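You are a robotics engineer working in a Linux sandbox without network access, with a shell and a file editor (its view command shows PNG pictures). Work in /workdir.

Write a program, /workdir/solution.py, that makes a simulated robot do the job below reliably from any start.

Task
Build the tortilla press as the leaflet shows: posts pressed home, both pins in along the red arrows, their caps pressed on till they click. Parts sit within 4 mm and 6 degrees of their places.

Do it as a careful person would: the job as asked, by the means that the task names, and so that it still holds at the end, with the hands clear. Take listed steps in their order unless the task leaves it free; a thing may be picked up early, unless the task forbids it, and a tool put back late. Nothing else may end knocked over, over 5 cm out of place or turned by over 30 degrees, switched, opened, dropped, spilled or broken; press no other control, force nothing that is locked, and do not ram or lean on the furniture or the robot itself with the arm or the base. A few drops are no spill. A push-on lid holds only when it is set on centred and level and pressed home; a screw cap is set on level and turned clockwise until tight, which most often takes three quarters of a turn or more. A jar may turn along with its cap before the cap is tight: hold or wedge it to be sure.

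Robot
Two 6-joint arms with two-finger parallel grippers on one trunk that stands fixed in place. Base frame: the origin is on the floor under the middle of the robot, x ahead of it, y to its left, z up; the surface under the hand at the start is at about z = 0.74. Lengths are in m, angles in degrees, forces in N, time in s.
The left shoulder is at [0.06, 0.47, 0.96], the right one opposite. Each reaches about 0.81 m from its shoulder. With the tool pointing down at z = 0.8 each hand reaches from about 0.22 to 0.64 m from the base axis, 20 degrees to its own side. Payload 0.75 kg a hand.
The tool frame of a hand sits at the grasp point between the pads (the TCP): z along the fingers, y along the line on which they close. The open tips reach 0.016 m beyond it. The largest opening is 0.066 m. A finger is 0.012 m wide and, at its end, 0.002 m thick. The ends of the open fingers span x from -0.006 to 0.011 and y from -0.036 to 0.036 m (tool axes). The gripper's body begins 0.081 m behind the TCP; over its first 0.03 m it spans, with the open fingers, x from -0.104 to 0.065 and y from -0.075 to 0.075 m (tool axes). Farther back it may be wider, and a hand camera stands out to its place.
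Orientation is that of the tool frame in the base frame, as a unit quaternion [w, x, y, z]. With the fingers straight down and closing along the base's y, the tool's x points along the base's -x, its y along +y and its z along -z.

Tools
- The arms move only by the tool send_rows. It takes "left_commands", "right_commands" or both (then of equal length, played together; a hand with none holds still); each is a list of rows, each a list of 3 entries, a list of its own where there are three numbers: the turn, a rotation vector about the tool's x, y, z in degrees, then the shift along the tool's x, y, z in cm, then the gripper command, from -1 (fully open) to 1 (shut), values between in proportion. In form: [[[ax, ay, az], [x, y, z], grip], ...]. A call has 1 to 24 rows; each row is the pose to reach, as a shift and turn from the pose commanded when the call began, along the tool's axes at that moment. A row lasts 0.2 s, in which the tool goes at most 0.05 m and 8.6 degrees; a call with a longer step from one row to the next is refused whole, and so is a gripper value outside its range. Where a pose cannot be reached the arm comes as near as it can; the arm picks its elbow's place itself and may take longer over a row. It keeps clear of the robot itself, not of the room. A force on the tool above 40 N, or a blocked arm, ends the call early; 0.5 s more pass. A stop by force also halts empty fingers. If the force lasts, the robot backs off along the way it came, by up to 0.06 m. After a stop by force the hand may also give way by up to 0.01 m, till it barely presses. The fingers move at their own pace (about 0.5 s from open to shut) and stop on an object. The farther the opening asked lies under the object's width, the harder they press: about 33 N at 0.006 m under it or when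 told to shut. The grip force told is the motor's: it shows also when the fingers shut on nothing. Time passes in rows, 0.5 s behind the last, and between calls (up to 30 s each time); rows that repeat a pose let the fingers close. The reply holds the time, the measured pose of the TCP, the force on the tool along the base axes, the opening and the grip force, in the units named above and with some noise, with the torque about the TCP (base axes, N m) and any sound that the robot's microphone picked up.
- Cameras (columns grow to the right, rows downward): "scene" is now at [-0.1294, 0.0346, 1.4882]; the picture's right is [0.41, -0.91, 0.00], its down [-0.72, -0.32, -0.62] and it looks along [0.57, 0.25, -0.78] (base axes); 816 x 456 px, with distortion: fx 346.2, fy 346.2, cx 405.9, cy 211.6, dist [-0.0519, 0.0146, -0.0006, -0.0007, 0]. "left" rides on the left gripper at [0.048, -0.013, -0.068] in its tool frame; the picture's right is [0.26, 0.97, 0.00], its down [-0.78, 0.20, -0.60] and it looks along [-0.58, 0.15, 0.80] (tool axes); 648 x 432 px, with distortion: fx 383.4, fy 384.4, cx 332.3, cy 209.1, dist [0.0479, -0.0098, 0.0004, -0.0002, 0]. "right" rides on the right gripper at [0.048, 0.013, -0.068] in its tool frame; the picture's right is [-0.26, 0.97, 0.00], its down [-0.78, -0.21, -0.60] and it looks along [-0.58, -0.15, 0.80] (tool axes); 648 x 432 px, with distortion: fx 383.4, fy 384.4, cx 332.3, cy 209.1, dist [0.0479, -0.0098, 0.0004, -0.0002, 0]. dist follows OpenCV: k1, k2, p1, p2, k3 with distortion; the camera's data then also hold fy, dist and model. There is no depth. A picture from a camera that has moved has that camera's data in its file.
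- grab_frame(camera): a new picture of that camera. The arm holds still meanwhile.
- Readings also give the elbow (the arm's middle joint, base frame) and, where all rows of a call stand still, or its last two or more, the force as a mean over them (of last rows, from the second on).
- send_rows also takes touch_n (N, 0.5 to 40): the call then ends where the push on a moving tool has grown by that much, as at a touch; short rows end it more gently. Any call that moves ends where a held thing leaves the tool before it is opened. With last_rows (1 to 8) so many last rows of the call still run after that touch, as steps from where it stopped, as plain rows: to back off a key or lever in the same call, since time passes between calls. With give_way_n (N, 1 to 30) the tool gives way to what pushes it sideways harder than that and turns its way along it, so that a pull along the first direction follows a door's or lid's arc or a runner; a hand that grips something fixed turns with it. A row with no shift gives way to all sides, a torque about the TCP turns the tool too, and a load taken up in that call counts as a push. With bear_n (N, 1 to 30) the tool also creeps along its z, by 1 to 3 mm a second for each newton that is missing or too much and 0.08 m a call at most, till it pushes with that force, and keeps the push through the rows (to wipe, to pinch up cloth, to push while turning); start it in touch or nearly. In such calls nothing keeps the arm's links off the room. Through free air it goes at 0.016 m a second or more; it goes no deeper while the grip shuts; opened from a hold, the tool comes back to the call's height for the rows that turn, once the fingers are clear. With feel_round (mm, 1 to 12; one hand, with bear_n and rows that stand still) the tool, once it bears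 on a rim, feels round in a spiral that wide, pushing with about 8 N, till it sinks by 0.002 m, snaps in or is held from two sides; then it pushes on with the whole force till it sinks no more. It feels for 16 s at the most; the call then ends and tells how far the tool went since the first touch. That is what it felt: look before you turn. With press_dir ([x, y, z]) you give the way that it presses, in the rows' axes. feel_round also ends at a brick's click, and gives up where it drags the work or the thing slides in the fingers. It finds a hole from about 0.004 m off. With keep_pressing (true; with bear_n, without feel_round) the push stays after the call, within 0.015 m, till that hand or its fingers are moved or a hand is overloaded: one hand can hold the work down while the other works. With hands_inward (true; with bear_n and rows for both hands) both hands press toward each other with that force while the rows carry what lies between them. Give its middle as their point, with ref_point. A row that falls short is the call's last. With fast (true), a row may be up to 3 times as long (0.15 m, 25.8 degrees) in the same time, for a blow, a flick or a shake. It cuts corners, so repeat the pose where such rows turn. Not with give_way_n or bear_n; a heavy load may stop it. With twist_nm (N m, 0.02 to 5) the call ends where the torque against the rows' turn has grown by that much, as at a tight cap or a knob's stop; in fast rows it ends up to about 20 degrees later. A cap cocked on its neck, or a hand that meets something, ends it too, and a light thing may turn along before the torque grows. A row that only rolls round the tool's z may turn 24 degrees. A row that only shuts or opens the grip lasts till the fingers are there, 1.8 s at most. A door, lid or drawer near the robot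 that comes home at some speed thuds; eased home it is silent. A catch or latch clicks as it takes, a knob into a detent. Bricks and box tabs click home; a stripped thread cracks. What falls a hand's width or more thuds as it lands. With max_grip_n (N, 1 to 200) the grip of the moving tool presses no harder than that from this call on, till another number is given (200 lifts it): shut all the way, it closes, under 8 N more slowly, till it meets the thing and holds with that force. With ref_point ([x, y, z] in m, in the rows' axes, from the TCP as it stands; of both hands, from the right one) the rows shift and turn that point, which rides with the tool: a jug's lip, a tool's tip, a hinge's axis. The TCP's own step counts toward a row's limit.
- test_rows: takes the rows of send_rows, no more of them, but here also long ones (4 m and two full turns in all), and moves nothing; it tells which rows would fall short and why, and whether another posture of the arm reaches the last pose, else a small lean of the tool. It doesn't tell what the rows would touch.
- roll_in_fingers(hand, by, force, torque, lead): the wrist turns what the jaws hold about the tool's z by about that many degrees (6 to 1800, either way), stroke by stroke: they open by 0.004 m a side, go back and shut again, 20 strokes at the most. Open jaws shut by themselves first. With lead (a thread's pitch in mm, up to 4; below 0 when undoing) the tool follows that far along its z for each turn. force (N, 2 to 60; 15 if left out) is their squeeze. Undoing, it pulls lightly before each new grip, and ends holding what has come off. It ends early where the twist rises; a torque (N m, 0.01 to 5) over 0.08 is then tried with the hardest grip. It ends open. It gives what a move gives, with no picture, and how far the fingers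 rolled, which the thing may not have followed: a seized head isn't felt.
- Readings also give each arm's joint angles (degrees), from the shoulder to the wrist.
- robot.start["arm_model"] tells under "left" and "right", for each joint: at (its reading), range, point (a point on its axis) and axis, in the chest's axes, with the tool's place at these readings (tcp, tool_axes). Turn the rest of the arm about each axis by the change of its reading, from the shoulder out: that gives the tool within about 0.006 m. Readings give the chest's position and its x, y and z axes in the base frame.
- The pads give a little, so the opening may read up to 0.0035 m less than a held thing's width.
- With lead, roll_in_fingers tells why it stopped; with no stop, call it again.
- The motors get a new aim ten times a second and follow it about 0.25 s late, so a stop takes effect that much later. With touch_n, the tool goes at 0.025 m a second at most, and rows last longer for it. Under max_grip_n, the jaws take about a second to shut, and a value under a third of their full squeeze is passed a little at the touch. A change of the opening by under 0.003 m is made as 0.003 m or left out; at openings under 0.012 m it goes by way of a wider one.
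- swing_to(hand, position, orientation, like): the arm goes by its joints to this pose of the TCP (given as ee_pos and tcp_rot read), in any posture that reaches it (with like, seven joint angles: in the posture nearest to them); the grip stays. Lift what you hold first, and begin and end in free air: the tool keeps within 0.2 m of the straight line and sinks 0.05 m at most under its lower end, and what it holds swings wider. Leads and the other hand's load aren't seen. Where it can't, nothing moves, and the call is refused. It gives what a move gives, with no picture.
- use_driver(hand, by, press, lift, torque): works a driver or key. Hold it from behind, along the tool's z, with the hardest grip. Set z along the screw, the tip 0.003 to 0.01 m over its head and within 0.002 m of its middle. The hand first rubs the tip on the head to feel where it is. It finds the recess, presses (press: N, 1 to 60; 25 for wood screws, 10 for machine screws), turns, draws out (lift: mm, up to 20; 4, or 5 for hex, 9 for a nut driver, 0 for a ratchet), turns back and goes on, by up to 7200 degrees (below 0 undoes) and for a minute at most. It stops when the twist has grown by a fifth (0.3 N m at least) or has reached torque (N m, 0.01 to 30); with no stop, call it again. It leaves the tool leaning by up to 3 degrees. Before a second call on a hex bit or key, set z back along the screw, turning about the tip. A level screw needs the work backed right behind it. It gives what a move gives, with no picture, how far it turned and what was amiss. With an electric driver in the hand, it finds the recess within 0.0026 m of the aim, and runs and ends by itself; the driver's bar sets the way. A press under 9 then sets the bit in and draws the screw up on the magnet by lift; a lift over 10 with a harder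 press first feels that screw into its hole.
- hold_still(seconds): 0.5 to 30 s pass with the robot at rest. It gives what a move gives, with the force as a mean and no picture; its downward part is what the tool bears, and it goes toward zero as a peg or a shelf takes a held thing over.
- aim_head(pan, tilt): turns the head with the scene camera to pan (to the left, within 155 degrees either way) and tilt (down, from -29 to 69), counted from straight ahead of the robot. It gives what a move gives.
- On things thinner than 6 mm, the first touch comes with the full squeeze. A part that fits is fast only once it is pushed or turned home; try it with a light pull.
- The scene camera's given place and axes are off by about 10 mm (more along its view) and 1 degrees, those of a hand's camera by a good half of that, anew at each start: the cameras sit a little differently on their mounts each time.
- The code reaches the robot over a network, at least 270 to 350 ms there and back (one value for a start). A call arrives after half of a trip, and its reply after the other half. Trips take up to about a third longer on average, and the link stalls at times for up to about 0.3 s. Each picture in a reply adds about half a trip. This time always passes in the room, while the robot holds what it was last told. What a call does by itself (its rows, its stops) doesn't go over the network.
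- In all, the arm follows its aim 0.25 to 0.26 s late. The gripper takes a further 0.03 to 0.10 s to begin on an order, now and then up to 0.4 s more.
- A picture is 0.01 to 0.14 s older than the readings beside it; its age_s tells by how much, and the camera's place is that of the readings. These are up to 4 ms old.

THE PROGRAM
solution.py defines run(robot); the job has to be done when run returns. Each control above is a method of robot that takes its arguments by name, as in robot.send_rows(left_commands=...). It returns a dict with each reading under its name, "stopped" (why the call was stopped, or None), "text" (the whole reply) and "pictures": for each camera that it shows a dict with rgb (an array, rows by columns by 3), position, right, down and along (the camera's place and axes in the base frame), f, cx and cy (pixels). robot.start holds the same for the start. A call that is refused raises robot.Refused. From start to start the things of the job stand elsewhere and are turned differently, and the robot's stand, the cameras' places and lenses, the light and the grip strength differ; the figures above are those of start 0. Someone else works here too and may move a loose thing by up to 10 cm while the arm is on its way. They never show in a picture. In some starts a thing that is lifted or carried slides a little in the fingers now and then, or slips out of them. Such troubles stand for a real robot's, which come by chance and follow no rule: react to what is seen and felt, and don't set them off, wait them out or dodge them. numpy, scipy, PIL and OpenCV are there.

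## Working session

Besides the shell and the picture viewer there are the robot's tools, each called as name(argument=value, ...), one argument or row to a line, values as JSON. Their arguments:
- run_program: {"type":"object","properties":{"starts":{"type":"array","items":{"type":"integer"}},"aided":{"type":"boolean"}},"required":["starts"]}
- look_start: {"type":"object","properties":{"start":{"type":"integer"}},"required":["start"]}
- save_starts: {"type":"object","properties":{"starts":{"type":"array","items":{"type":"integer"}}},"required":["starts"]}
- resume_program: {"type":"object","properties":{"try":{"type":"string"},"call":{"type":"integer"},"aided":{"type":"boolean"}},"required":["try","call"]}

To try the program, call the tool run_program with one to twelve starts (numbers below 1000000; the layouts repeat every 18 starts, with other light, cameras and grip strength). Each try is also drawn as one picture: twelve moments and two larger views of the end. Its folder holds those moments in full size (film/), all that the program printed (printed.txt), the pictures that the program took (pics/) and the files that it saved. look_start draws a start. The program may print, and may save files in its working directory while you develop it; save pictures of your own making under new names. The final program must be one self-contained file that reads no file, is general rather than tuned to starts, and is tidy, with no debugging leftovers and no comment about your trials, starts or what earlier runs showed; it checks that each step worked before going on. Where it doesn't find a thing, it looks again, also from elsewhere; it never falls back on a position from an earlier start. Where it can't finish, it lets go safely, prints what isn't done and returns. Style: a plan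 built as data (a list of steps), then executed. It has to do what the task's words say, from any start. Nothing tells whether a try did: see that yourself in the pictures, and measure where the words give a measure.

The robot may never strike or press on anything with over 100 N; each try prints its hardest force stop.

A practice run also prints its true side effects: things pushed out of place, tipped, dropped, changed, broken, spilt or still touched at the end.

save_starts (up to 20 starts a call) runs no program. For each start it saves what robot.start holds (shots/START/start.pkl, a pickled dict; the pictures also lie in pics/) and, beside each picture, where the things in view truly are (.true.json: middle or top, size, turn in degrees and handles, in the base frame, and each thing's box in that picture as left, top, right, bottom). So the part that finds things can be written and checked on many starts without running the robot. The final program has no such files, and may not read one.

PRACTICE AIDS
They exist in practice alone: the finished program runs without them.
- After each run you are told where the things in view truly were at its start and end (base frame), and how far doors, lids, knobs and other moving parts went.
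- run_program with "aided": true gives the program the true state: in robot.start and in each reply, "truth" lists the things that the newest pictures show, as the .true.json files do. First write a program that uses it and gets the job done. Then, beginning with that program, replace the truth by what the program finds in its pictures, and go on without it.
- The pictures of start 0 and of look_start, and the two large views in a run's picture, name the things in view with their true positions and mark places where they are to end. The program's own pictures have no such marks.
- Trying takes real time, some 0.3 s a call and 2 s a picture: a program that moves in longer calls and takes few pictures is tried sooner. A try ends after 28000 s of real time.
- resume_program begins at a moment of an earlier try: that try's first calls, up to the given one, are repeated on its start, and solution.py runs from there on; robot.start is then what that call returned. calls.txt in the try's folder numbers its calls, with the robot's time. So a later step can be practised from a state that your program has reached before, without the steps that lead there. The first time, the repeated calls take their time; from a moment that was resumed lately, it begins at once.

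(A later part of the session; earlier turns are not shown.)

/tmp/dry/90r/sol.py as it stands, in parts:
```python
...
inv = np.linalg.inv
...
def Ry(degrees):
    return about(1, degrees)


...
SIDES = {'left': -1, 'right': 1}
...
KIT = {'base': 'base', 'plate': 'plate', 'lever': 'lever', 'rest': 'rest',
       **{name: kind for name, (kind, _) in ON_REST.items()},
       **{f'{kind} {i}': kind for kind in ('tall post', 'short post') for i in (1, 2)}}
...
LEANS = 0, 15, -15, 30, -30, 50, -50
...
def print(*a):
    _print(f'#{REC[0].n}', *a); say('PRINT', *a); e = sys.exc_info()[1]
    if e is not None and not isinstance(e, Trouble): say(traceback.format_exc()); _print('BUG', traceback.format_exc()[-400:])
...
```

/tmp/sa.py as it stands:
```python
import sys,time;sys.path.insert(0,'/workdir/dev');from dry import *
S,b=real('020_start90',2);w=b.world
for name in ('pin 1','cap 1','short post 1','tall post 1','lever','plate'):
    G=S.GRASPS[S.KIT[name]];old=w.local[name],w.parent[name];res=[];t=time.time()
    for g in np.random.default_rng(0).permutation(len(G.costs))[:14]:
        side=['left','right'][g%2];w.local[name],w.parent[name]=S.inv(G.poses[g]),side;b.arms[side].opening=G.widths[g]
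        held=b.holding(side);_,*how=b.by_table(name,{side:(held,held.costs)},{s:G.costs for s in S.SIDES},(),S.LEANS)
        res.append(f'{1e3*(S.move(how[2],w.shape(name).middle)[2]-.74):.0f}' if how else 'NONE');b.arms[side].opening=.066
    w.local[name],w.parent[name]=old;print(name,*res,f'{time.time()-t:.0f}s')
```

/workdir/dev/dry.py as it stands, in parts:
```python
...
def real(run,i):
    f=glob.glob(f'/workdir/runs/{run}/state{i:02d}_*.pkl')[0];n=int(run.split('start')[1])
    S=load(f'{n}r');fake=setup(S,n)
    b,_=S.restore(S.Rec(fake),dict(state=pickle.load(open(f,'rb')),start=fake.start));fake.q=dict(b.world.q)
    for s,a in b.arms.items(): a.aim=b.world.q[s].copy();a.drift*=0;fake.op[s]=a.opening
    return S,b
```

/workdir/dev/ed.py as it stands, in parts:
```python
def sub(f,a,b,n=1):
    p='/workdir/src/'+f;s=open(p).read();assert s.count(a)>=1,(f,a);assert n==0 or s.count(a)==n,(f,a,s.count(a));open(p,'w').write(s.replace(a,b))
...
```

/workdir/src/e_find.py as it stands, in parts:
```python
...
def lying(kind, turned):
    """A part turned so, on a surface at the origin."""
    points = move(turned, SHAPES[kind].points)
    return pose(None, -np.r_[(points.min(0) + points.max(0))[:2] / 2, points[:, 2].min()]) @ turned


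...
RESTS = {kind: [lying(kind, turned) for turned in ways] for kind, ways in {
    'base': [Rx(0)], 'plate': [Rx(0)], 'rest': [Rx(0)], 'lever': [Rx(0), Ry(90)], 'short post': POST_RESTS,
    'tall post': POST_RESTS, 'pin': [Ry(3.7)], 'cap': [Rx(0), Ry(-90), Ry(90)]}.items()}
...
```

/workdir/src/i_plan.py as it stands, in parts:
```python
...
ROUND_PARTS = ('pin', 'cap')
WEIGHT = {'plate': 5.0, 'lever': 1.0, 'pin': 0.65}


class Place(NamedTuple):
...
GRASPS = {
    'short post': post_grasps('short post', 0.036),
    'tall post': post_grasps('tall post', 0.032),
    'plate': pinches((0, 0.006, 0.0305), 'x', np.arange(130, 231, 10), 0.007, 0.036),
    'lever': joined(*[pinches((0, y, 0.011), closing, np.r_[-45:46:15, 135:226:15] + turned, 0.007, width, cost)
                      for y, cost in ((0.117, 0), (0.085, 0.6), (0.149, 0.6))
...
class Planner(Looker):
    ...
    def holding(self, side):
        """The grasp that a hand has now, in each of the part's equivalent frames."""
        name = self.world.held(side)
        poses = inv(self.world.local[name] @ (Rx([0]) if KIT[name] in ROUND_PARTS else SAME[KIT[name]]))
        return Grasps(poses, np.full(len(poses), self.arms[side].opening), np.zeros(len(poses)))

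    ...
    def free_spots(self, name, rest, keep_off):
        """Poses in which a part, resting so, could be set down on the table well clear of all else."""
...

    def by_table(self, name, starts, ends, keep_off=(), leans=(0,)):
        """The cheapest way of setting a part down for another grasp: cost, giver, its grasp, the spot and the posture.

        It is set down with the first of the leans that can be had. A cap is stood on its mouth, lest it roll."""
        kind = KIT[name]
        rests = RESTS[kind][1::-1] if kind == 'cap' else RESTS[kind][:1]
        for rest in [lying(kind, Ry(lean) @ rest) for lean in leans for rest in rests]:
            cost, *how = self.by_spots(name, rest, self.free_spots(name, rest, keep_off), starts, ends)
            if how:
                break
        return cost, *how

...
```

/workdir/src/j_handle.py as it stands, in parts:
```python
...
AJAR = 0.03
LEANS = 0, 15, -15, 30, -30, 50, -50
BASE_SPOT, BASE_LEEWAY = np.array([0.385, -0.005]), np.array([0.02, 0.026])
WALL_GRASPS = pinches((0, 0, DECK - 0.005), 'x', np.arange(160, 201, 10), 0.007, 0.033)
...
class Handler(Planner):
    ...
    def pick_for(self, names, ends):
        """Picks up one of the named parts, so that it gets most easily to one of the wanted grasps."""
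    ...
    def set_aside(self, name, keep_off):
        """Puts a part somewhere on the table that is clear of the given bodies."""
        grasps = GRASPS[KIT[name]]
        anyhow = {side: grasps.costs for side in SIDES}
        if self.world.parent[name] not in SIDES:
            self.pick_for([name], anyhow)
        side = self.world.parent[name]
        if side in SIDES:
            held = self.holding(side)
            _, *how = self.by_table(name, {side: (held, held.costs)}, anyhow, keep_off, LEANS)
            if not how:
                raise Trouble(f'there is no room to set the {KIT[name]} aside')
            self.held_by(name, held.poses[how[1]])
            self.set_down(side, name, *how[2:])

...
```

```bash
cd /workdir && cat src/k_build.py
```

```text
from j_handle import *

# ---------------------------------------------------------------- building the press

FORCES = (8, 14, 20, 26, 32, 38, 44)
CAP_FORCE, RUN_UP = 32, 0.007
LAID = ('plate', 'lever')
PIN_STAGES = (0.068, 0.049, 0.031, 0.016, 0.0015)
LIGHT_GRIP, FIRM_GRIP = 8, 16
NUDGES = 0.0015 * np.array([(0, 0), (0, 0), (1, 0), (-1, 0), (0, 1), (0, -1)])


def nudges(place):
    """Small shifts across the way in, to try one after the other."""
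    return NUDGES @ np.array([np.cross(place.way, Y), Y]) * (place.kind not in LAID)


class Builder(Handler):
    """Sets the parts in their places and checks each."""

    def __init__(self, robot):
        super().__init__(robot)
        self.step, self.attempt = None, 0
        self.at_work, self.entered, self.seats = None, False, {}

    def standing(self, name, place):
        """How far a part is short of its place along the way in, how far aside, and by what angle it is turned."""
        T = self.world.at(name, 'base')
        goal = nearest_goal(place, T)
        miss = move(goal, place.lead) - move(T, place.lead)
        return miss @ place.way, norm(miss - (miss @ place.way) * place.way), gap(T, goal)[1]

    def started(self, name, place):
        """Whether a part is in the opening that leads to its place."""
        out, aside, degrees = self.standing(name, place)
        leeway = 0.005 if 'post' in place.kind else 0.012
        return -0.008 < out < place.stroke - 0.003 and aside < leeway and degrees < 10

    def nearly_home(self, name, place):
        return self.standing(name, place)[0] < 0.005

    def in_line(self, name, place, out, aside=np.zeros(3)):
        """The part's pose on the base, in line with its place and that far short of it."""
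        return pose(None, aside - out * place.way) @ nearest_goal(place, self.world.at(name, 'base'))

    def tool_for(self, name, place, out, aside=np.zeros(3)):
        return self.world.at('base') @ self.in_line(name, place, out, aside) @ inv(self.world.local[name])

    def way(self, place):
        return self.world.at('base')[:3, :3] @ place.way

    def posts(self):
        return [name for name in self.fitted.values() if 'post' in name]

    def seat(self, name, place, out, doubt, slack):
        """Notes that a part is led by its hole or socket; the doubt and the slack along it are in mm."""
        world, along = self.world, abs(place.way)
        world.put(name, self.in_line(name, place, out), spread(0.3 + doubt * along, 0.5), 'base', place.kind)
        world.slack[name], self.seats[name] = spread(slack * along, 0), place

    def confirm(self, side, name):
        """A part that is led by its hole is no farther in than home, whatever a picture suggests."""
        super().confirm(side, name)
        if name in self.world.slack and name in self.seats:
            beyond = min(self.standing(name, self.seats[name])[0], 0)
            self.world.local[name] = pose(None, beyond * self.seats[name].way) @ self.world.local[name]

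    # -- watching a part go in

    def neighbours(self, name, place):
        """The base and the parts on it that stand near a place."""
        world, point = self.world, move(place.goal, place.lead)
        return ['base'] + [other for other in world.riders('base') if other != name and
                           outside(move(inv(world.local[other]), point), world.shape(other).solids) < 0.07]

    def inspect(self, cameras, name, place):
        """Looks at a part and at where it belongs."""
        pictures, seen = [self.snap(camera) for camera in cameras], {}
        for other in self.neighbours(name, place) + [name]:
            seen[other] = []
            for picture in pictures:
                seen[other].append(self.spot(picture, other, stays=other == 'base' and True in seen[other]))
        missed = any(there is False and picture.fits['base'].seen > 100
                     for there, picture in zip(seen['base'], pictures))
        if missed and not any(True in seen[other] for other in seen if other == 'base' or other in self.posts()):
            raise Trouble('the base is not where it was')
        if False in seen[name] and True not in seen[name]:
            self.lose_sight(name)
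            raise Trouble(f'the {place.kind} is not where it should be')

    def jostled(self, name):
        """After a touch, the base may have shifted and the part slid in the fingers."""
        world = self.world
        world.loosen('base', level(world.at('base'), 0.4, 0.2))
        world.loosen(name, in_fingers(world.local[name], 0.6, 1.2))

    def watch(self, side, name, place):
        """Brings the free hand's camera to where it tells most about the part. Gives the cameras to look with."""
        world, other = self.world, OTHER[side]
        if world.held(other):
            return [side]
        home = self.tool_for(name, place, 0)
        back = home @ shift(z=-0.03)
        stops = np.array([self.tool_for(name, place, place.stroke / 2), home, back, shift(z=0.02) @ back])
        postures = [q for q in joints_near(side, stops, world.joints(side)) if np.isfinite(q).all()]
        keep_off = [body for q in postures for body in arm_bodies(side, q, 0.05)]
        mouth = move(world.at('base') @ place.goal, place.lead) - 1.15 * place.stroke * self.way(place)
        groups = [[name], [n for n in self.neighbours(name, place) if n == 'base' or n in self.posts()]]
        to_mouth = adjoint(pose(None, -mouth) @ world.at(name))
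        known = to_mouth @ world.doubt(name, 'base') @ to_mouth.T + spread(0.2, 0.2)
        if self.arms[other].opening < WIDEST - 0.003:
            self.set_grip(other, WIDEST)
        return [other, side] if self.take_view(other, mouth, groups, keep_off=keep_off, known=known) else [side]

    def line_up(self, side, name, place, out, cameras, aside=np.zeros(3)):
        """Looks and corrects until a part stands in line with its place, that far short of it."""
        world = self.world
        for _ in range(3):
            self.inspect(cameras, name, place)
            T = self.tool_for(name, place, out, aside)
            distance, degrees = gap(world.at(side), T)
            far = distance > 0.004 or degrees > 2
            if far:
                self.line(side, T, 0.04)
            self.settle(side, T, move(world.local[name], place.lead), self.way(place))
            if not far:
                return

    # -- the stages of setting a part in

    def offer(self, names, place, sides):
        """Fetches a part and holds it just short of its place."""
        side, name, posture = self.bring(names, place, sides)
        self.park(OTHER[side])
        self.go(side, posture)
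        self.inspect([side], name, place)
        self.at_work, self.entered = (side, name, place), False
        self.line(side, self.tool_for(name, place, place.stroke + 0.008))
        if place.kind in ROUND_PARTS:
            self.inspect(self.watch(side, name, place)[:1], name, place)
        return side, name, self.watch(side, name, place)

    def take_hold(self, name, sides, grasps, costs=0.0, push=np.zeros(3)):
        """Shuts one of the hands on a part that is on the base, with room to push it that far. Gives hand and grasp."""
        world, T = self.world, self.world.at(name)
        frames = T @ SPINS if KIT[name] in ROUND_PARTS else T[None]

        def stops(at):
            return np.concatenate([pick_stops(at)[:3], [pose(None, push) @ at]])

        around = self.bodies([name, *world.empty_hands()])
        choices = {side: self.choose(side, frames, grasps, stops, [OPEN_BY] * 3 + [LET_GO_BY], around, costs)
                   for side in sides if not world.held(side)}
        side = min(choices, key=lambda side: choices[side].costs.min(), default=None)
        if not side or not np.isfinite(choices[side].costs.min()):
            raise NoWay(f'there is no way to take hold of the {KIT[name]} on the base')
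        g = choices[side].costs.argmin()
        self.park(OTHER[side])
        world.reframe(name, inv(T) @ frames[choices[side].frames[g]])
        self.close_on(side, name, grasps.only(g), choices[side].postures[g])
        return side, grasps.only(g)

    def regrip(self, name, place, sides, by_tips=False):
        """Takes hold of a part that is in its opening or, lest the fingers slide, sets their shut tips on its end."""
        grasps = (PRODS if by_tips else GRASPS)[place.kind]
        push = max(self.standing(name, place)[0] - 0.002, 0) * self.way(place)
        costs = slant(grasps, place) + pressing(place, pose(None, push) @ self.world.at(name) @ grasps.poses)
        side, grasp = self.take_hold(name, sides, grasps, costs + 0.4 * self.rng.random(len(grasps.costs)), push)
        self.hold(side, name, grasp)
        return side

    def begin(self, place, sides=tuple(SIDES)):
        """Gets a part into a hand at its place, newly offered or taken hold of again. Gives hand, part and cameras."""
        world = self.world
        names = [name for name, kind in KIT.items() if kind == place.kind and name not in self.fitted.values()]
        self.take_stock()
        self.find_missing()
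        for name in names:
            if world.parent[name] not in SIDES and self.started(name, place):
                by_tips = place.kind not in ('pin', *LAID) and self.nearly_home(name, place) and self.attempt % 2
                side = self.regrip(name, place, sides, by_tips)
                self.at_work, self.entered = (side, name, place), True
                return side, name, self.watch(side, name, place)
        self.centre_base(9 / (1 + 3 * self.attempt))
        if place.kind == 'plate':
            self.lift_and_centre(names[0], place)
        return self.offer(names, place, sides)

    def advance(self, side, name, place, out, force=1.0, aside=np.zeros(3), sway=0.0):
        """Moves a part along the way in, swaying if it has to find a slot. Gives the force that it meets."""
        depths = np.linspace(self.standing(name, place)[0], out, 7)[1:-1] if sway else ()
        via = [self.tool_for(name, place, depth, (-1) ** i * sway * X) for i, depth in enumerate(depths)]
        self.line(side, self.tool_for(name, place, out, aside), 0.01 if sway else 0.025, via,
                  free=False, force=-force * self.way(place))
        self.jostled(name)
        return -self.arms[side].force @ self.way(place) * (self.standing(name, place)[0] > out + 0.0005)

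    def enter(self, side, name, place, cameras):
        """Gets the leading end of the part into its opening. Gives the cameras that now watch it."""
        for attempt, aside in enumerate(nudges(place)):
            if self.entered:
                break
            if attempt % 2:
                cameras = self.watch(side, name, place) if not self.world.held(OTHER[side]) else cameras
            self.line_up(side, name, place, place.stroke + 0.0035, cameras, aside)
            if place.kind != 'pin' or self.advance(side, name, place, place.stroke - 0.004, 0.5, aside) < 6:
                sway = min(0.001 * (attempt + 1), 0.0025) * (place.kind in LAID)
                self.advance(side, name, place, place.stroke - 0.009, 0.5, aside, sway)
            self.inspect(cameras, name, place)
            self.entered = self.standing(name, place)[0] < place.stroke - 0.0045
            if not self.entered:
                self.line(side, pose(None, -0.006 * self.way(place)) @ self.world.at(side), free=False)
                self.jostled(name)
        if not self.entered:
            raise Trouble(f'the {place.kind} does not go in')
        return cameras

    def loads(self, work, force):
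        return {side: (self.tool_for(name, place, self.standing(name, place)[0]), -force * self.way(place))
                for side, name, place in work}

    def press(self, work, most=FORCES[-1]):
        """Presses parts toward their places, harder each time, till something snaps home. Gives whether it did."""
        for force in FORCES:
            if 'snap' in self.heard or force > most or self.push(self.loads(work, force))['stopped']:
                break
        self.relax(*[side for side, _, _ in work])
        return 'snap' in self.heard

    def press_briskly(self, work):
        """Presses a tight cap on in one go after a short run-up, for a stretched arm can't lean any harder."""
        (side, _, place), loads = work[0], self.loads(work, CAP_FORCE)
        self.line(side, pose(None, -RUN_UP * self.way(place)) @ self.world.at(side), free=False)
        self.push(loads, 2)
        self.relax(*loads)
        return 'snap' in self.heard

    def leave(self, side, name, place):
        """Lets go of a part that is in its opening."""
        out = self.standing(name, place)[0]
        self.let_go(side, 'base')
        if place.kind not in LAID:
            self.seat(name, place, out, 2, 12 if place.kind == 'pin' else 4)

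    def finish(self, cameras, short):
        """Lets go and checks that the part sits in its place."""
        (side, name, place), self.at_work = self.at_work, None
        self.leave(side, name, place)
        self.inspect(cameras, name, place)
        out, aside, degrees = self.standing(name, place)
        if out > short or aside > 0.0022 or degrees > 4:
            raise Trouble(f'the {place.kind} is {1000 * out:.1f} mm short of its place and {1000 * aside:.1f} mm aside')
        self.fitted[self.step] = name

    # -- the steps of the leaflet

    def fit_post(self, places):
        """Presses a post into whichever of two sockets is empty and harder to get at."""
        world = self.world
        empty = [place for place in places if not any(self.started(name, place) for name in self.posts())]
        names = [name for name in world.kind if KIT[name] == places[0].kind]
        loose = [world.at(name)[:3, 3] for name in names if world.parent[name] is None]
        begun = [place for place in empty for name in names if self.started(name, place)]
        source = shoulder(nearer_side(np.mean(loose or [-Y], 0)))
        place = max(begun or empty, key=lambda place: abs((world.at('base') @ place.goal)[1, 3] - source[1]))
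        if not begun:
            self.heard = ''
        side, name, cameras = self.begin(place)
        cameras = self.enter(side, name, place, cameras)
        self.advance(side, name, place, 0)
        snapped = self.press([(side, name, place)])
        self.finish(cameras, 0.003 if snapped else 0.0005)
        self.seat(name, place, 0, 0, 0)

    def lay(self, place):
        """Lays the plate or the lever down with its end between two posts."""
        side, name, cameras = self.begin(place)
        cameras = self.enter(side, name, place, cameras)
        self.advance(side, name, place, 0.004, 0)
        self.inspect(cameras, name, place)
        lead = move(self.world.local[name], place.lead)
        self.settle(side, self.tool_for(name, place, 0.004), lead, Z, tries=3, free=False)
        self.advance(side, name, place, -0.001, self.arms[side].weight + 1.5)
        self.finish(cameras, 0.002)
        self.world.slack[name] = spread(np.array([0.5, 1.5, 0.3]), np.array([0.3, 0.3, 0.7]))

    def steady(self, side, place):
        """Holds the post at the far end of a pin's way, so that the base stays put. Gives whether it can."""
        far_end = move(place.goal, place.lead)
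        post = min(self.posts(), key=lambda name: norm(self.world.local[name][:3, 3] - far_end))
        try:
            self.take_hold(post, [side], GRASPS[KIT[post]])
        except NoWay:
            return False
        return True

    def fit_pin(self, place):
        """Slides a pin through in a light grip that lets it line up. If it sticks, the other hand holds the press."""
        side, name, cameras = self.begin(place)
        stuck, steadied = 2 * self.entered, False
        cameras = self.enter(side, name, place, cameras)
        for attempt, aside in enumerate(nudges(place)):
            if stuck + attempt >= 2 and not steadied:
                steadied = self.steady(OTHER[side], place)
            self.set_grip(side, 0, FIRM_GRIP if steadied else LIGHT_GRIP)
            stages = [out for out in PIN_STAGES if out < self.standing(name, place)[0] - 0.003]
            if all(self.advance(side, name, place, out, 1.5, aside) < (14 if steadied else 7) for out in stages):
                break
            self.advance(side, name, place, self.standing(name, place)[0] + 0.004, 0)
            self.inspect(cameras, name, place)
        if steadied:
            self.back_off(OTHER[side], self.arms[OTHER[side]].opening + LET_GO_BY)
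        self.finish(cameras, 0.009)

    def fit_cap(self, place, pin_step, pin_place):
        """Presses a cap on with one hand while the other backs the pin's head."""
        world, pin = self.world, self.fitted[pin_step]
        side, name, cameras = self.begin(place, [nearer_side(move(world.at('base'), X))])
        if not self.entered:
            self.heard = ''
            self.line_up(side, name, place, place.stroke + 0.005, cameras)
        backer = self.regrip(pin, pin_place, [OTHER[side]], self.arms[side].width < KNOB)
        self.arms[backer].weight = 0.0
        self.advance(backer, pin, pin_place, 0, 2)
        self.enter(side, name, place, [side, backer])
        self.advance(side, name, place, 0.002)
        work = (side, name, place), (backer, pin, pin_place)
        clicked = self.press(work, CAP_FORCE)
        for _ in range(3):
            clicked = clicked or self.nearly_home(name, place) and self.press_briskly(work)
        if not clicked:
            raise Trouble('the cap did not click')
        world.loosen('base', level(world.at('base'), 2, 1))
        self.fitted[self.step], self.at_work = name, None
        self.leave(side, name, place)
        self.leave(backer, pin, pin_place)

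    def check_press(self, places):
        """Looks the finished press over, from as many sides as it takes to see every part."""
        world, unseen = self.world, list(self.fitted.values())[::-1]
        self.take_stock()
        for side in 4 * list(SIDES):
            self.set_grip(side, WIDEST)
            name = min(unseen[:3], key=lambda name: norm(world.at(name)[:3, 3] - shoulder(side)))
            if self.take_view(side, move(world.at(name), world.shape(name).middle), [[name], unseen], (0.24, 0.3)):
                seen = self.look(side, 'base', *self.fitted.values())
                unseen = [name for name in unseen if not seen[name]]
            self.park(side)
            if not unseen:
                break
        for label, name in self.fitted.items():
            standings = [self.standing(name, place) for place in places if place.kind == KIT[name]]
            out, aside, degrees = min(standings, key=lambda standing: standing[1])
            if name in unseen or np.hypot(out, aside) > 0.004 or degrees > 6:
                raise Trouble(f'the {label} is not seen in its place')

    # -- mishaps

    def recover(self):
        """After a mishap: what is in its opening is let go there, what isn't is drawn back, and so are empty hands."""
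        world = self.world
        for side in SIDES:
            name = world.held(side)
            if name in self.fitted.values():
                self.let_go(side, 'base')
            elif not name and clearance(self.moving(side, world.joints(side)[None]), self.bodies([side]))[0] < 0.012:
                self.back_off(side, min(self.arms[side].opening + LET_GO_BY, WIDEST))
        if self.at_work:
            (side, name, place), self.at_work = self.at_work, None
            if world.held(side) != name:
                self.back_off(side, 0.03)
            elif self.entered and place.kind not in LAID and self.standing(name, place)[0] < place.stroke - 0.004:
                self.leave(side, name, place)
            else:
                back = max(place.stroke + 0.012 - self.standing(name, place)[0], 0.012)
                self.line(side, pose(None, -back * self.way(place)) @ world.at(side), free=False)

    def lay_down_and_forget(self):
        """When a step keeps failing, a held part may lie otherwise than thought: it is set down, to be found anew."""
        for name in filter(None, map(self.world.held, SIDES)):
            self.set_aside(name, ())
            self.lose_sight(name)

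    def empty_hand(self, side):
        """Sets down what a hand still holds, and takes the hand out of the way."""
        if self.world.held(side):
            self.set_aside(self.world.held(side), ())
        self.park(side)
```

```bash
cd /workdir && grep -n "RESTS" -A14 src/b_shapes.py | head -80; grep -n "RESTS" src/*.py; cat dev/dry.py
```

```text
src/e_find.py:81:POST_RESTS = [Ry(-90), Rx(90), Rx(180), Rx(0)]
src/e_find.py:82:RESTS = {kind: [lying(kind, turned) for turned in ways] for kind, ways in {
src/e_find.py:83:    'base': [Rx(0)], 'plate': [Rx(0)], 'rest': [Rx(0)], 'lever': [Rx(0), Ry(90)], 'short post': POST_RESTS,
src/e_find.py:84:    'tall post': POST_RESTS, 'pin': [Ry(3.7)], 'cap': [Rx(0), Ry(-90), Ry(90)]}.items()}
src/h_look.py:151:                for rest in RESTS[kind][:None if thorough else 1]
src/i_plan.py:227:        rests = RESTS[kind][1::-1] if kind == 'cap' else RESTS[kind][:1]
# dry run: ideal arms, ideal sight; tests the planning on the layouts
import pickle,json,numpy as np,sys,os,glob,types,subprocess,cv2
def load(tag):
    os.makedirs(f'/tmp/dry/{tag}',exist_ok=True);os.chdir(f'/tmp/dry/{tag}')
    src=''.join(l for f in sorted(glob.glob('/workdir/src/[a-z]_*.py')) for l in open(f) if not (l.startswith('from ') and l.rstrip().endswith('import *')))
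    src+='\n'+open('/workdir/dev/devrt.py').read();open('sol.py','w').write(src)
    sys.path.insert(0,os.getcwd());import sol;return sol
class Refused(Exception): pass
def tpose(S,x):
    n=x['name'];c=np.array(x['centre']);y=x['yaw'];pose,Rz,Ry,shift=S.pose,S.Rz,S.Ry,S.shift
    if 'base' in n or 'rest' in n: return pose(None,[c[0],c[1],.74])@Rz(y)
    if 'plate' in n: return pose(None,[c[0],c[1],.74])@Rz(y)@shift(y=-.021)
    if 'lever' in n: return pose(None,[c[0],c[1],.74])@Rz(y)@shift(y=-.1275)
    if 'post' in n: return pose(None,[c[0],c[1],.75])@Rz(y)@Ry(-90)@shift(z=-(x['size'][2]/2-.02))
class Fake:
    Refused=Refused
    def __init__(s,S,n):
        s.S=S;s.start=pickle.load(open(f'/workdir/shots/{n}/start.pkl','rb'))
        s.q={h:np.delete(s.start[h+'_joint angles'],2) for h in S.SIDES};s.op={h:.066 for h in S.SIDES};s.t=0;s.block={h:0 for h in S.SIDES}
    def reply(s):
        S=s.S;r=dict(stopped=None,text='',time=round(s.t,1),pictures={})
        for h in S.SIDES:
            T=S.tool_at(h,s.q[h]);r.update({h+'_ee_pos':T[:3,3],h+'_tcp_rot':np.roll(S.Rotation.from_matrix(T[:3,:3]).as_quat(),1),h+'_joint angles':np.insert(s.q[h],2,0),h+'_opening':round(s.op[h],4),h+'_finger_force':0,h+'_ft_force':[0,0,0],h+'_ft_torque':[0,0,0]})
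        return r
    def send_rows(s,**k):
        S=s.S
        for h in S.SIDES:
            T=S.tool_at(h,s.q[h]);rows=k.get(h+'_commands',[]);assert len(rows)<=24;L=T
            for a,p,g in rows:
                P=T@S.twist(np.r_[np.array(p)/100,np.radians(a)]);d,e=S.gap(L,P);L=P;assert d<=.05 and e<=8.6,(d,e)
                c=S.joints_near(h,P,s.q[h]);assert np.isfinite(c).all()
                if ((c<S.LOWEST-1)|(c>S.HIGHEST+1)).any(): S.say('LIMIT',h,c.round())
                s.q[h]=c;o=(1-g)/2*.066
                if o>s.block[h]+.002: s.block[h]=0
                s.op[h]=max(o,s.block[h]);s.t+=.2
        s.t+=.85;return s.reply()
    def swing_to(s,hand,position,orientation,like): s.q[hand]=np.delete(like,2);s.t+=2.5;return s.reply()
    def hold_still(s,seconds): s.t+=seconds;return s.reply()
    def aim_head(s,pan,tilt): s.t+=1;return s.reply()
    def grab_frame(s,camera): s.t+=.6;s.pics+=1;return dict(pictures={},text='')
    pics=0
def setup(S,n):
    fake=Fake(S,n%18);B=S.Builder;S.lag=lambda *a,**k:np.zeros(6)
    d=glob.glob(f'/workdir/runs/00[78]_start{n%18+18}')[0]
    def snap(self,camera):
        self.call('grab_frame',camera=camera);return types.SimpleNamespace(camera=camera+' camera',fits={})
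    def spot(self,p,name,stays=False): p.fits[name]=types.SimpleNamespace(share=1,seen=100);return True
    def survey(self):
        self.park();w=self.world
        dd=json.load(open(d+'/pics/005_scene.json'));dd['rgb']=cv2.imread(d+'/pics/005_scene.png')[:,:,::-1].copy();p=S.Picture(dd);w.head=p.told;self.map_room(p)
        things={(x['name'],tuple(x['centre'])):x for x in pickle.load(open(d+'/truth.pkl','rb'))}
        for c in ('scene','left','right'):
            for x in json.load(open(f'/workdir/shots/{n%18}/pics/000_{c}.true.json'))['things']:
                same=[y for y in things.values() if y['name']==x['name']]
                if len(same)<1+('post' in x['name']) and all(np.linalg.norm(np.subtract(y['centre'],x['centre']))>.01 for y in same): things[(x['name'],tuple(x['centre']))]=x
        count={}
        for x in things.values():
            k=S.kind_of(x['name'])
            if k and k not in('pin','cap'):
                count[k]=count.get(k,0)+1;T=tpose(S,x);w.put(k+(f' {count[k]}' if 'post' in k else ''),T,S.level(T,1,1),None,k)
        for name,(k,T) in S.ON_REST.items(): w.put(name,T,S.spread(1,1),'rest',k)
        miss=[k for k in S.KIT if k not in w.kind]
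        if miss: S.print('missing',miss)
    close=B.close_on
    def close_on(self,side,name,grasp,*a,**k):
        grip=self.set_grip
        def g(sd,o,**k):
            if o==0: fake.block[sd]=grasp.widths[0]-.001
            return grip(sd,o,**k)
        self.set_grip=g
        try: return close(self,side,name,grasp,*a,**k)
        finally: del self.set_grip
    push=B.push
    def push_(self,loads,*a): self.heard+="snap";return push(self,loads,*a)
    B.snap,B.spot,B.survey,B.close_on,B.push=snap,spot,survey,close_on,push_
    S.keep=lambda b,i:pickle.dump((i,0,{k:v for k,v in b.__dict__.items() if k!='robot'}),open(f'dry{i:02d}.pkl','wb'))
    return fake
def reload(n,i):
    S=load(f'{n}x');fake=setup(S,n);_,_,d=pickle.load(open(f'/tmp/dry/{n}/dry{i:02d}.pkl','rb'))
    b=S.Builder.__new__(S.Builder);b.__dict__.update(d);b.robot=S.Rec(fake);fake.q=dict(b.world.q);return S,b
if __name__=='__main__':
    if len(sys.argv)>2 or sys.argv[1]=='all':
        from concurrent.futures import ThreadPoolExecutor
        def job(n): print(subprocess.run([sys.executable,__file__,str(n)],capture_output=True,text=True,env=dict(os.environ,OMP_NUM_THREADS='1',OPENBLAS_NUM_THREADS='1')).stdout.strip(),flush=True)
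        list(ThreadPoolExecutor(2).map(job,range(18) if sys.argv[1]=='all' else sys.argv[1:]))
    else:
        n=int(sys.argv[1]);S=load(n);fake=setup(S,n);S.TRIES=2;S.PLAN[0]=(S.PLAN[0][0],S.Builder.survey);S.Builder.lay_down_and_forget=lambda s:None;out=[];S._print=lambda *a,**k:print(*a,**k) if k else out.append(' '.join(map(str,a)))
        S.run(fake);t=open('log.txt').read();b=S.REC[0].b
        print(n,f't={fake.t:.0f} calls={S.REC[0].n} pics={fake.pics}',t.split()[-1],'base',S.mm(b.world.at('base'))[[0,1,5]].round(),*[f'{k}={t.count(v)}' for k,v in dict(slide='close_on left base',slide_r='close_on right base',down='> set_down',air='> pass_over',drag='> draw_in',blind='take_view False',limit='LIMIT').items() if t.count(v)],'|',' | '.join(o[:110] if not 'Traceback' in o and 'File' not in o else o for o in out))
def real(run,i):
    f=glob.glob(f'/workdir/runs/{run}/state{i:02d}_*.pkl')[0];n=int(run.split('start')[1])
    S=load(f'{n}r');fake=setup(S,n)
    b,_=S.restore(S.Rec(fake),dict(state=pickle.load(open(f,'rb')),start=fake.start));fake.q=dict(b.world.q)
    for s,a in b.arms.items(): a.aim=b.world.q[s].copy();a.drift*=0;fake.op[s]=a.opening
    return S,b
```

```bash
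cd /workdir && python3 - <<'E'
import sys;sys.path.insert(0,'/workdir/dev')
from ed import *
sub('i_plan','''    def by_table(self, name, starts, ends, keep_off=(), leans=(0,)):
        """The cheapest way of setting a part down for another grasp: cost, giver, its grasp, the spot and the posture.

        It is set down with the first of the leans that can be had. A cap is stood on its mouth, lest it roll."""
        kind = KIT[name]
        rests = RESTS[kind][1::-1] if kind == 'cap' else RESTS[kind][:1]
        for rest in [lying(kind, Ry(lean) @ rest) for lean in leans for rest in rests]:
''','''    def by_table(self, name, starts, ends, keep_off=(), anyhow=False):
        """The cheapest way of setting a part down for another grasp: cost, giver, its grasp, the spot and the posture.

        A cap is stood on its mouth, lest it roll. Where any way will do, a part may also lie on another face or lean."""
        kind, choice = KIT[name], slice(None if anyhow else 1)
        rests = RESTS[kind][1::-1] if kind == 'cap' else RESTS[kind][choice]
        for rest in [lying(kind, Ry(lean) @ rest) for lean in LEANS[choice] for rest in rests]:
''') if False else None
E
cat dev/ed.py; sed -n 70,90p src/e_find.py
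```

```text
def sub(f,a,b,n=1):
    p='/workdir/src/'+f;s=open(p).read();assert s.count(a)>=1,(f,a);assert n==0 or s.count(a)==n,(f,a,s.count(a));open(p,'w').write(s.replace(a,b))
def cut(f,a,z,b):
    """replace from a up to (not including) z"""
    p='/workdir/src/'+f;s=open(p).read();assert s.count(a)==1,(f,a,s.count(a));i=s.index(a);j=s.index(z,i+len(a)) if z else len(s);open(p,'w').write(s[:i]+b+s[j:])
        found.append((score.flat[i], yaw, MAP_X.flat[i], MAP_Y.flat[i]))
    score, yaw, x, y = max(found)
    return shift(x, y, TABLE) @ Rz(yaw) if score > 0.25 else None


def lying(kind, turned):
    """A part turned so, on a surface at the origin."""
    points = move(turned, SHAPES[kind].points)
    return pose(None, -np.r_[(points.min(0) + points.max(0))[:2] / 2, points[:, 2].min()]) @ turned


POST_RESTS = [Ry(-90), Rx(90), Rx(180), Rx(0)]
RESTS = {kind: [lying(kind, turned) for turned in ways] for kind, ways in {
    'base': [Rx(0)], 'plate': [Rx(0)], 'rest': [Rx(0)], 'lever': [Rx(0), Ry(90)], 'short post': POST_RESTS,
    'tall post': POST_RESTS, 'pin': [Ry(3.7)], 'cap': [Rx(0), Ry(-90), Ry(90)]}.items()}


def coloured_solids(kind, rest):
    """Corners and material of the solids that a part shows; the rest is known by what lies on it."""
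    bodies = [(kind, rest)] + [(other, rest @ T) for other, T in ON_REST.values() if kind == 'rest']
    return [(move(T, corners), stuff) for k, T in bodies for corners, stuff in zip(SHAPES[k].corners, SHAPES[k].stuffs)]
```

```bash
cd /workdir && cp -r src /tmp/src_before_anyhow && python3 - <<'E'
import sys;sys.path.insert(0,'/workdir/dev')
from ed import *
sub('i_plan.py','''    def by_table(self, name, starts, ends, keep_off=(), leans=(0,)):
        """The cheapest way of setting a part down for another grasp: cost, giver, its grasp, the spot and the posture.

        It is set down with the first of the leans that can be had. A cap is stood on its mouth, lest it roll."""
        kind = KIT[name]
        rests = RESTS[kind][1::-1] if kind == 'cap' else RESTS[kind][:1]
        for rest in [lying(kind, Ry(lean) @ rest) for lean in leans for rest in rests]:
''','''    def by_table(self, name, starts, ends, keep_off=(), anyhow=False):
        """The cheapest way of setting a part down for another grasp: cost, giver, its grasp, the spot and the posture.

        A cap is stood on its mouth, lest it roll. Where any way will do, a part may lie on another face or lean."""
        kind, choice = KIT[name], slice(None if anyhow else 1)
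        rests = RESTS[kind][1::-1] if kind == 'cap' else RESTS[kind][choice]
        for rest in [lying(kind, Ry(lean) @ rest) for lean in LEANS[choice] for rest in rests]:
''')
sub('j_handle.py','LEANS = 0, 15, -15, 30, -30, 50, -50\n','')
sub('i_plan.py',"WEIGHT = {'plate': 5.0, 'lever': 1.0, 'pin': 0.65}\n","WEIGHT = {'plate': 5.0, 'lever': 1.0, 'pin': 0.65}\nLEANS = 0, 15, -15, 30, -30, 50, -50\n")
sub('j_handle.py','''        anyhow = {side: grasps.costs for side in SIDES}
        if self.world.parent[name] not in SIDES:
            self.pick_for([name], anyhow)''','''        any_grasp = {side: grasps.costs for side in SIDES}
        if self.world.parent[name] not in SIDES:
            self.pick_for([name], any_grasp)''')
sub('j_handle.py','anyhow, keep_off, LEANS)','any_grasp, keep_off, anyhow=True)')
E
sed -i 's/(),S.LEANS)/(),True)/; s/\[:14\]/[:20]/' /tmp/sa.py; timeout 550 python3 /tmp/sa.py
```

```text
pin 1 21 8 8 8 8 21 21 21 21 8 8 8 8 8 33 33 8 8 8 8 14s
cap 1 11 10 11 11 11 10 11 11 11 11 11 10 13 11 10 10 10 11 11 10 14s
short post 1 18 10 34 34 34 34 10 34 10 10 34 10 10 34 34 10 34 10 34 18 8s
tall post 1 16 10 45 45 45 45 10 45 10 10 45 10 10 45 45 10 45 10 45 16 8s
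lever 18 11 18 18 18 18 18 NONE 11 18 11 18 18 11 18 NONE NONE NONE 18 NONE 22s
plate 21 21 21 21 21 21 21 42 21 21 21 21 21 21 21 21 21 21 21 21 5s
```

```bash
cd /workdir && cat > /tmp/sa2.py <<'E'
import sys,time;sys.path.insert(0,'/workdir/dev');from dry import *
for st in (2,9):
  S,b=real('020_start90',st);w=b.world;name='lever'
  G=S.GRASPS['lever'];old=w.local[name],w.parent[name]
  print(st,[len(b.free_spots(name,r,())) for r in S.RESTS['lever']])
  for g in np.random.default_rng(0).permutation(len(G.costs))[:20]:
    side=['left','right'][g%2];w.local[name],w.parent[name]=S.inv(G.poses[g]),side;b.arms[side].opening=G.widths[g]
    held=b.holding(side);_,*how=b.by_table(name,{side:(held,held.costs)},{s:G.costs for s in S.SIDES},(),True)
    if not how: print(g,side,G.widths[g],G.poses[g][:3,2].round(2),G.poses[g][:3,0].round(2),G.poses[g][:3,3].round(3))
    b.arms[side].opening=.066
E
timeout 550 python3 /tmp/sa2.py
```

```text
2 [142, 147]
141 right 0.022 [ 0.71 -0.71  0.  ] [-0.71 -0.71  0.  ] [-0.003  0.159  0.011]
152 left 0.022 [ 0.71  0.71 -0.  ] [-0.71  0.71 -0.  ] [-0.003  0.139  0.011]
124 left 0.036 [ 0.   -0.71  0.71] [ 0.   -0.71 -0.71] [-0.     0.159  0.008]
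54 left 0.022 [-0.71 -0.71  0.  ] [ 0.71 -0.71  0.  ] [0.003 0.127 0.011]
166 left 0.022 [-0.71 -0.71  0.  ] [ 0.71 -0.71  0.  ] [0.003 0.159 0.011]
9 [385, 377]
141 right 0.022 [ 0.71 -0.71  0.  ] [-0.71 -0.71  0.  ] [-0.003  0.159  0.011]
152 left 0.022 [ 0.71  0.71 -0.  ] [-0.71  0.71 -0.  ] [-0.003  0.139  0.011]
124 left 0.036 [ 0.   -0.71  0.71] [ 0.   -0.71 -0.71] [-0.     0.159  0.008]
54 left 0.022 [-0.71 -0.71  0.  ] [ 0.71 -0.71  0.  ] [0.003 0.127 0.011]
166 left 0.022 [-0.71 -0.71  0.  ] [ 0.71 -0.71  0.  ] [0.003 0.159 0.011]
```

```bash
cd /workdir && time python3 dev/dry.py all 2>&1 | cut -c1-260
```

```text
1 t=718 calls=439 pics=148 cpu=33 base [382. -37. -77.] slide_r=1 air=1 | #439 The press is built.
0 t=910 calls=544 pics=172 cpu=57 base [386.  16.  96.] slide=1 down=2 air=3 drag=3 | #544 The press is built.
2 t=846 calls=511 pics=166 cpu=57 base [389.  28. -99.] slide=1 down=2 air=3 | #511 The press is built.
3 t=884 calls=529 pics=168 cpu=55 base [359.  -1.  85.] slide_r=1 down=2 air=4 drag=1 blind=1 | #529 The press is built.
4 t=859 calls=513 pics=166 cpu=51 base [384. -31. -97.] slide_r=2 down=2 air=2 | #513 The press is built.
5 t=847 calls=509 pics=165 cpu=40 base [392.  27. -96.] slide=3 down=1 air=2 | #509 The press is built.
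6 t=836 calls=510 pics=166 cpu=42 base [395.  41. -95.] slide=1 down=2 air=3 | #510 The press is built.
7 t=831 calls=511 pics=170 cpu=64 base [383. -28. -98.] slide_r=1 down=2 air=4 | #511 The press is built.
8 t=945 calls=559 pics=177 cpu=48 base [413. -10. -92.] slide_r=3 down=1 air=4 drag=2 | #559 The press is built.
9 t=804 calls=483 pics=156 cpu=59 base [374. -19.  80.] slide_r=1 air=4 blind=1 | #483 The press is built.
10 t=1038 calls=618 pics=197 cpu=50 base [441. -10. -89.] slide_r=2 down=5 air=6 | #618 The press is built.
11 t=815 calls=500 pics=165 cpu=38 base [420.   7. -81.] slide=1 down=1 air=4 | #500 The press is built.
12 t=756 calls=468 pics=156 cpu=37 base [381.  14. -87.] slide=1 air=3 | #468 The press is built.
13 t=779 calls=473 pics=157 cpu=37 base [387. -24. -88.] slide_r=1 down=1 air=2 | #473 The press is built.
14 t=845 calls=514 pics=168 cpu=35 base [361.  16. -83.] slide=2 down=2 air=2 drag=1 | #514 The press is built.
15 t=923 calls=554 pics=175 cpu=44 base [386.  42.  94.] slide=2 down=3 air=3 | #554 The press is built.
16 t=900 calls=542 pics=175 cpu=57 base [390.  81.  78.] slide=3 down=1 air=4 drag=1 | #542 The press is built.
17 t=882 calls=531 pics=170 cpu=60 base [ 390.  -43. -101.] slide_r=2 down=2 air=3 | #531 The press is built.
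real	7m56.087s
user	14m22.956s
sys	0m9.697s
```

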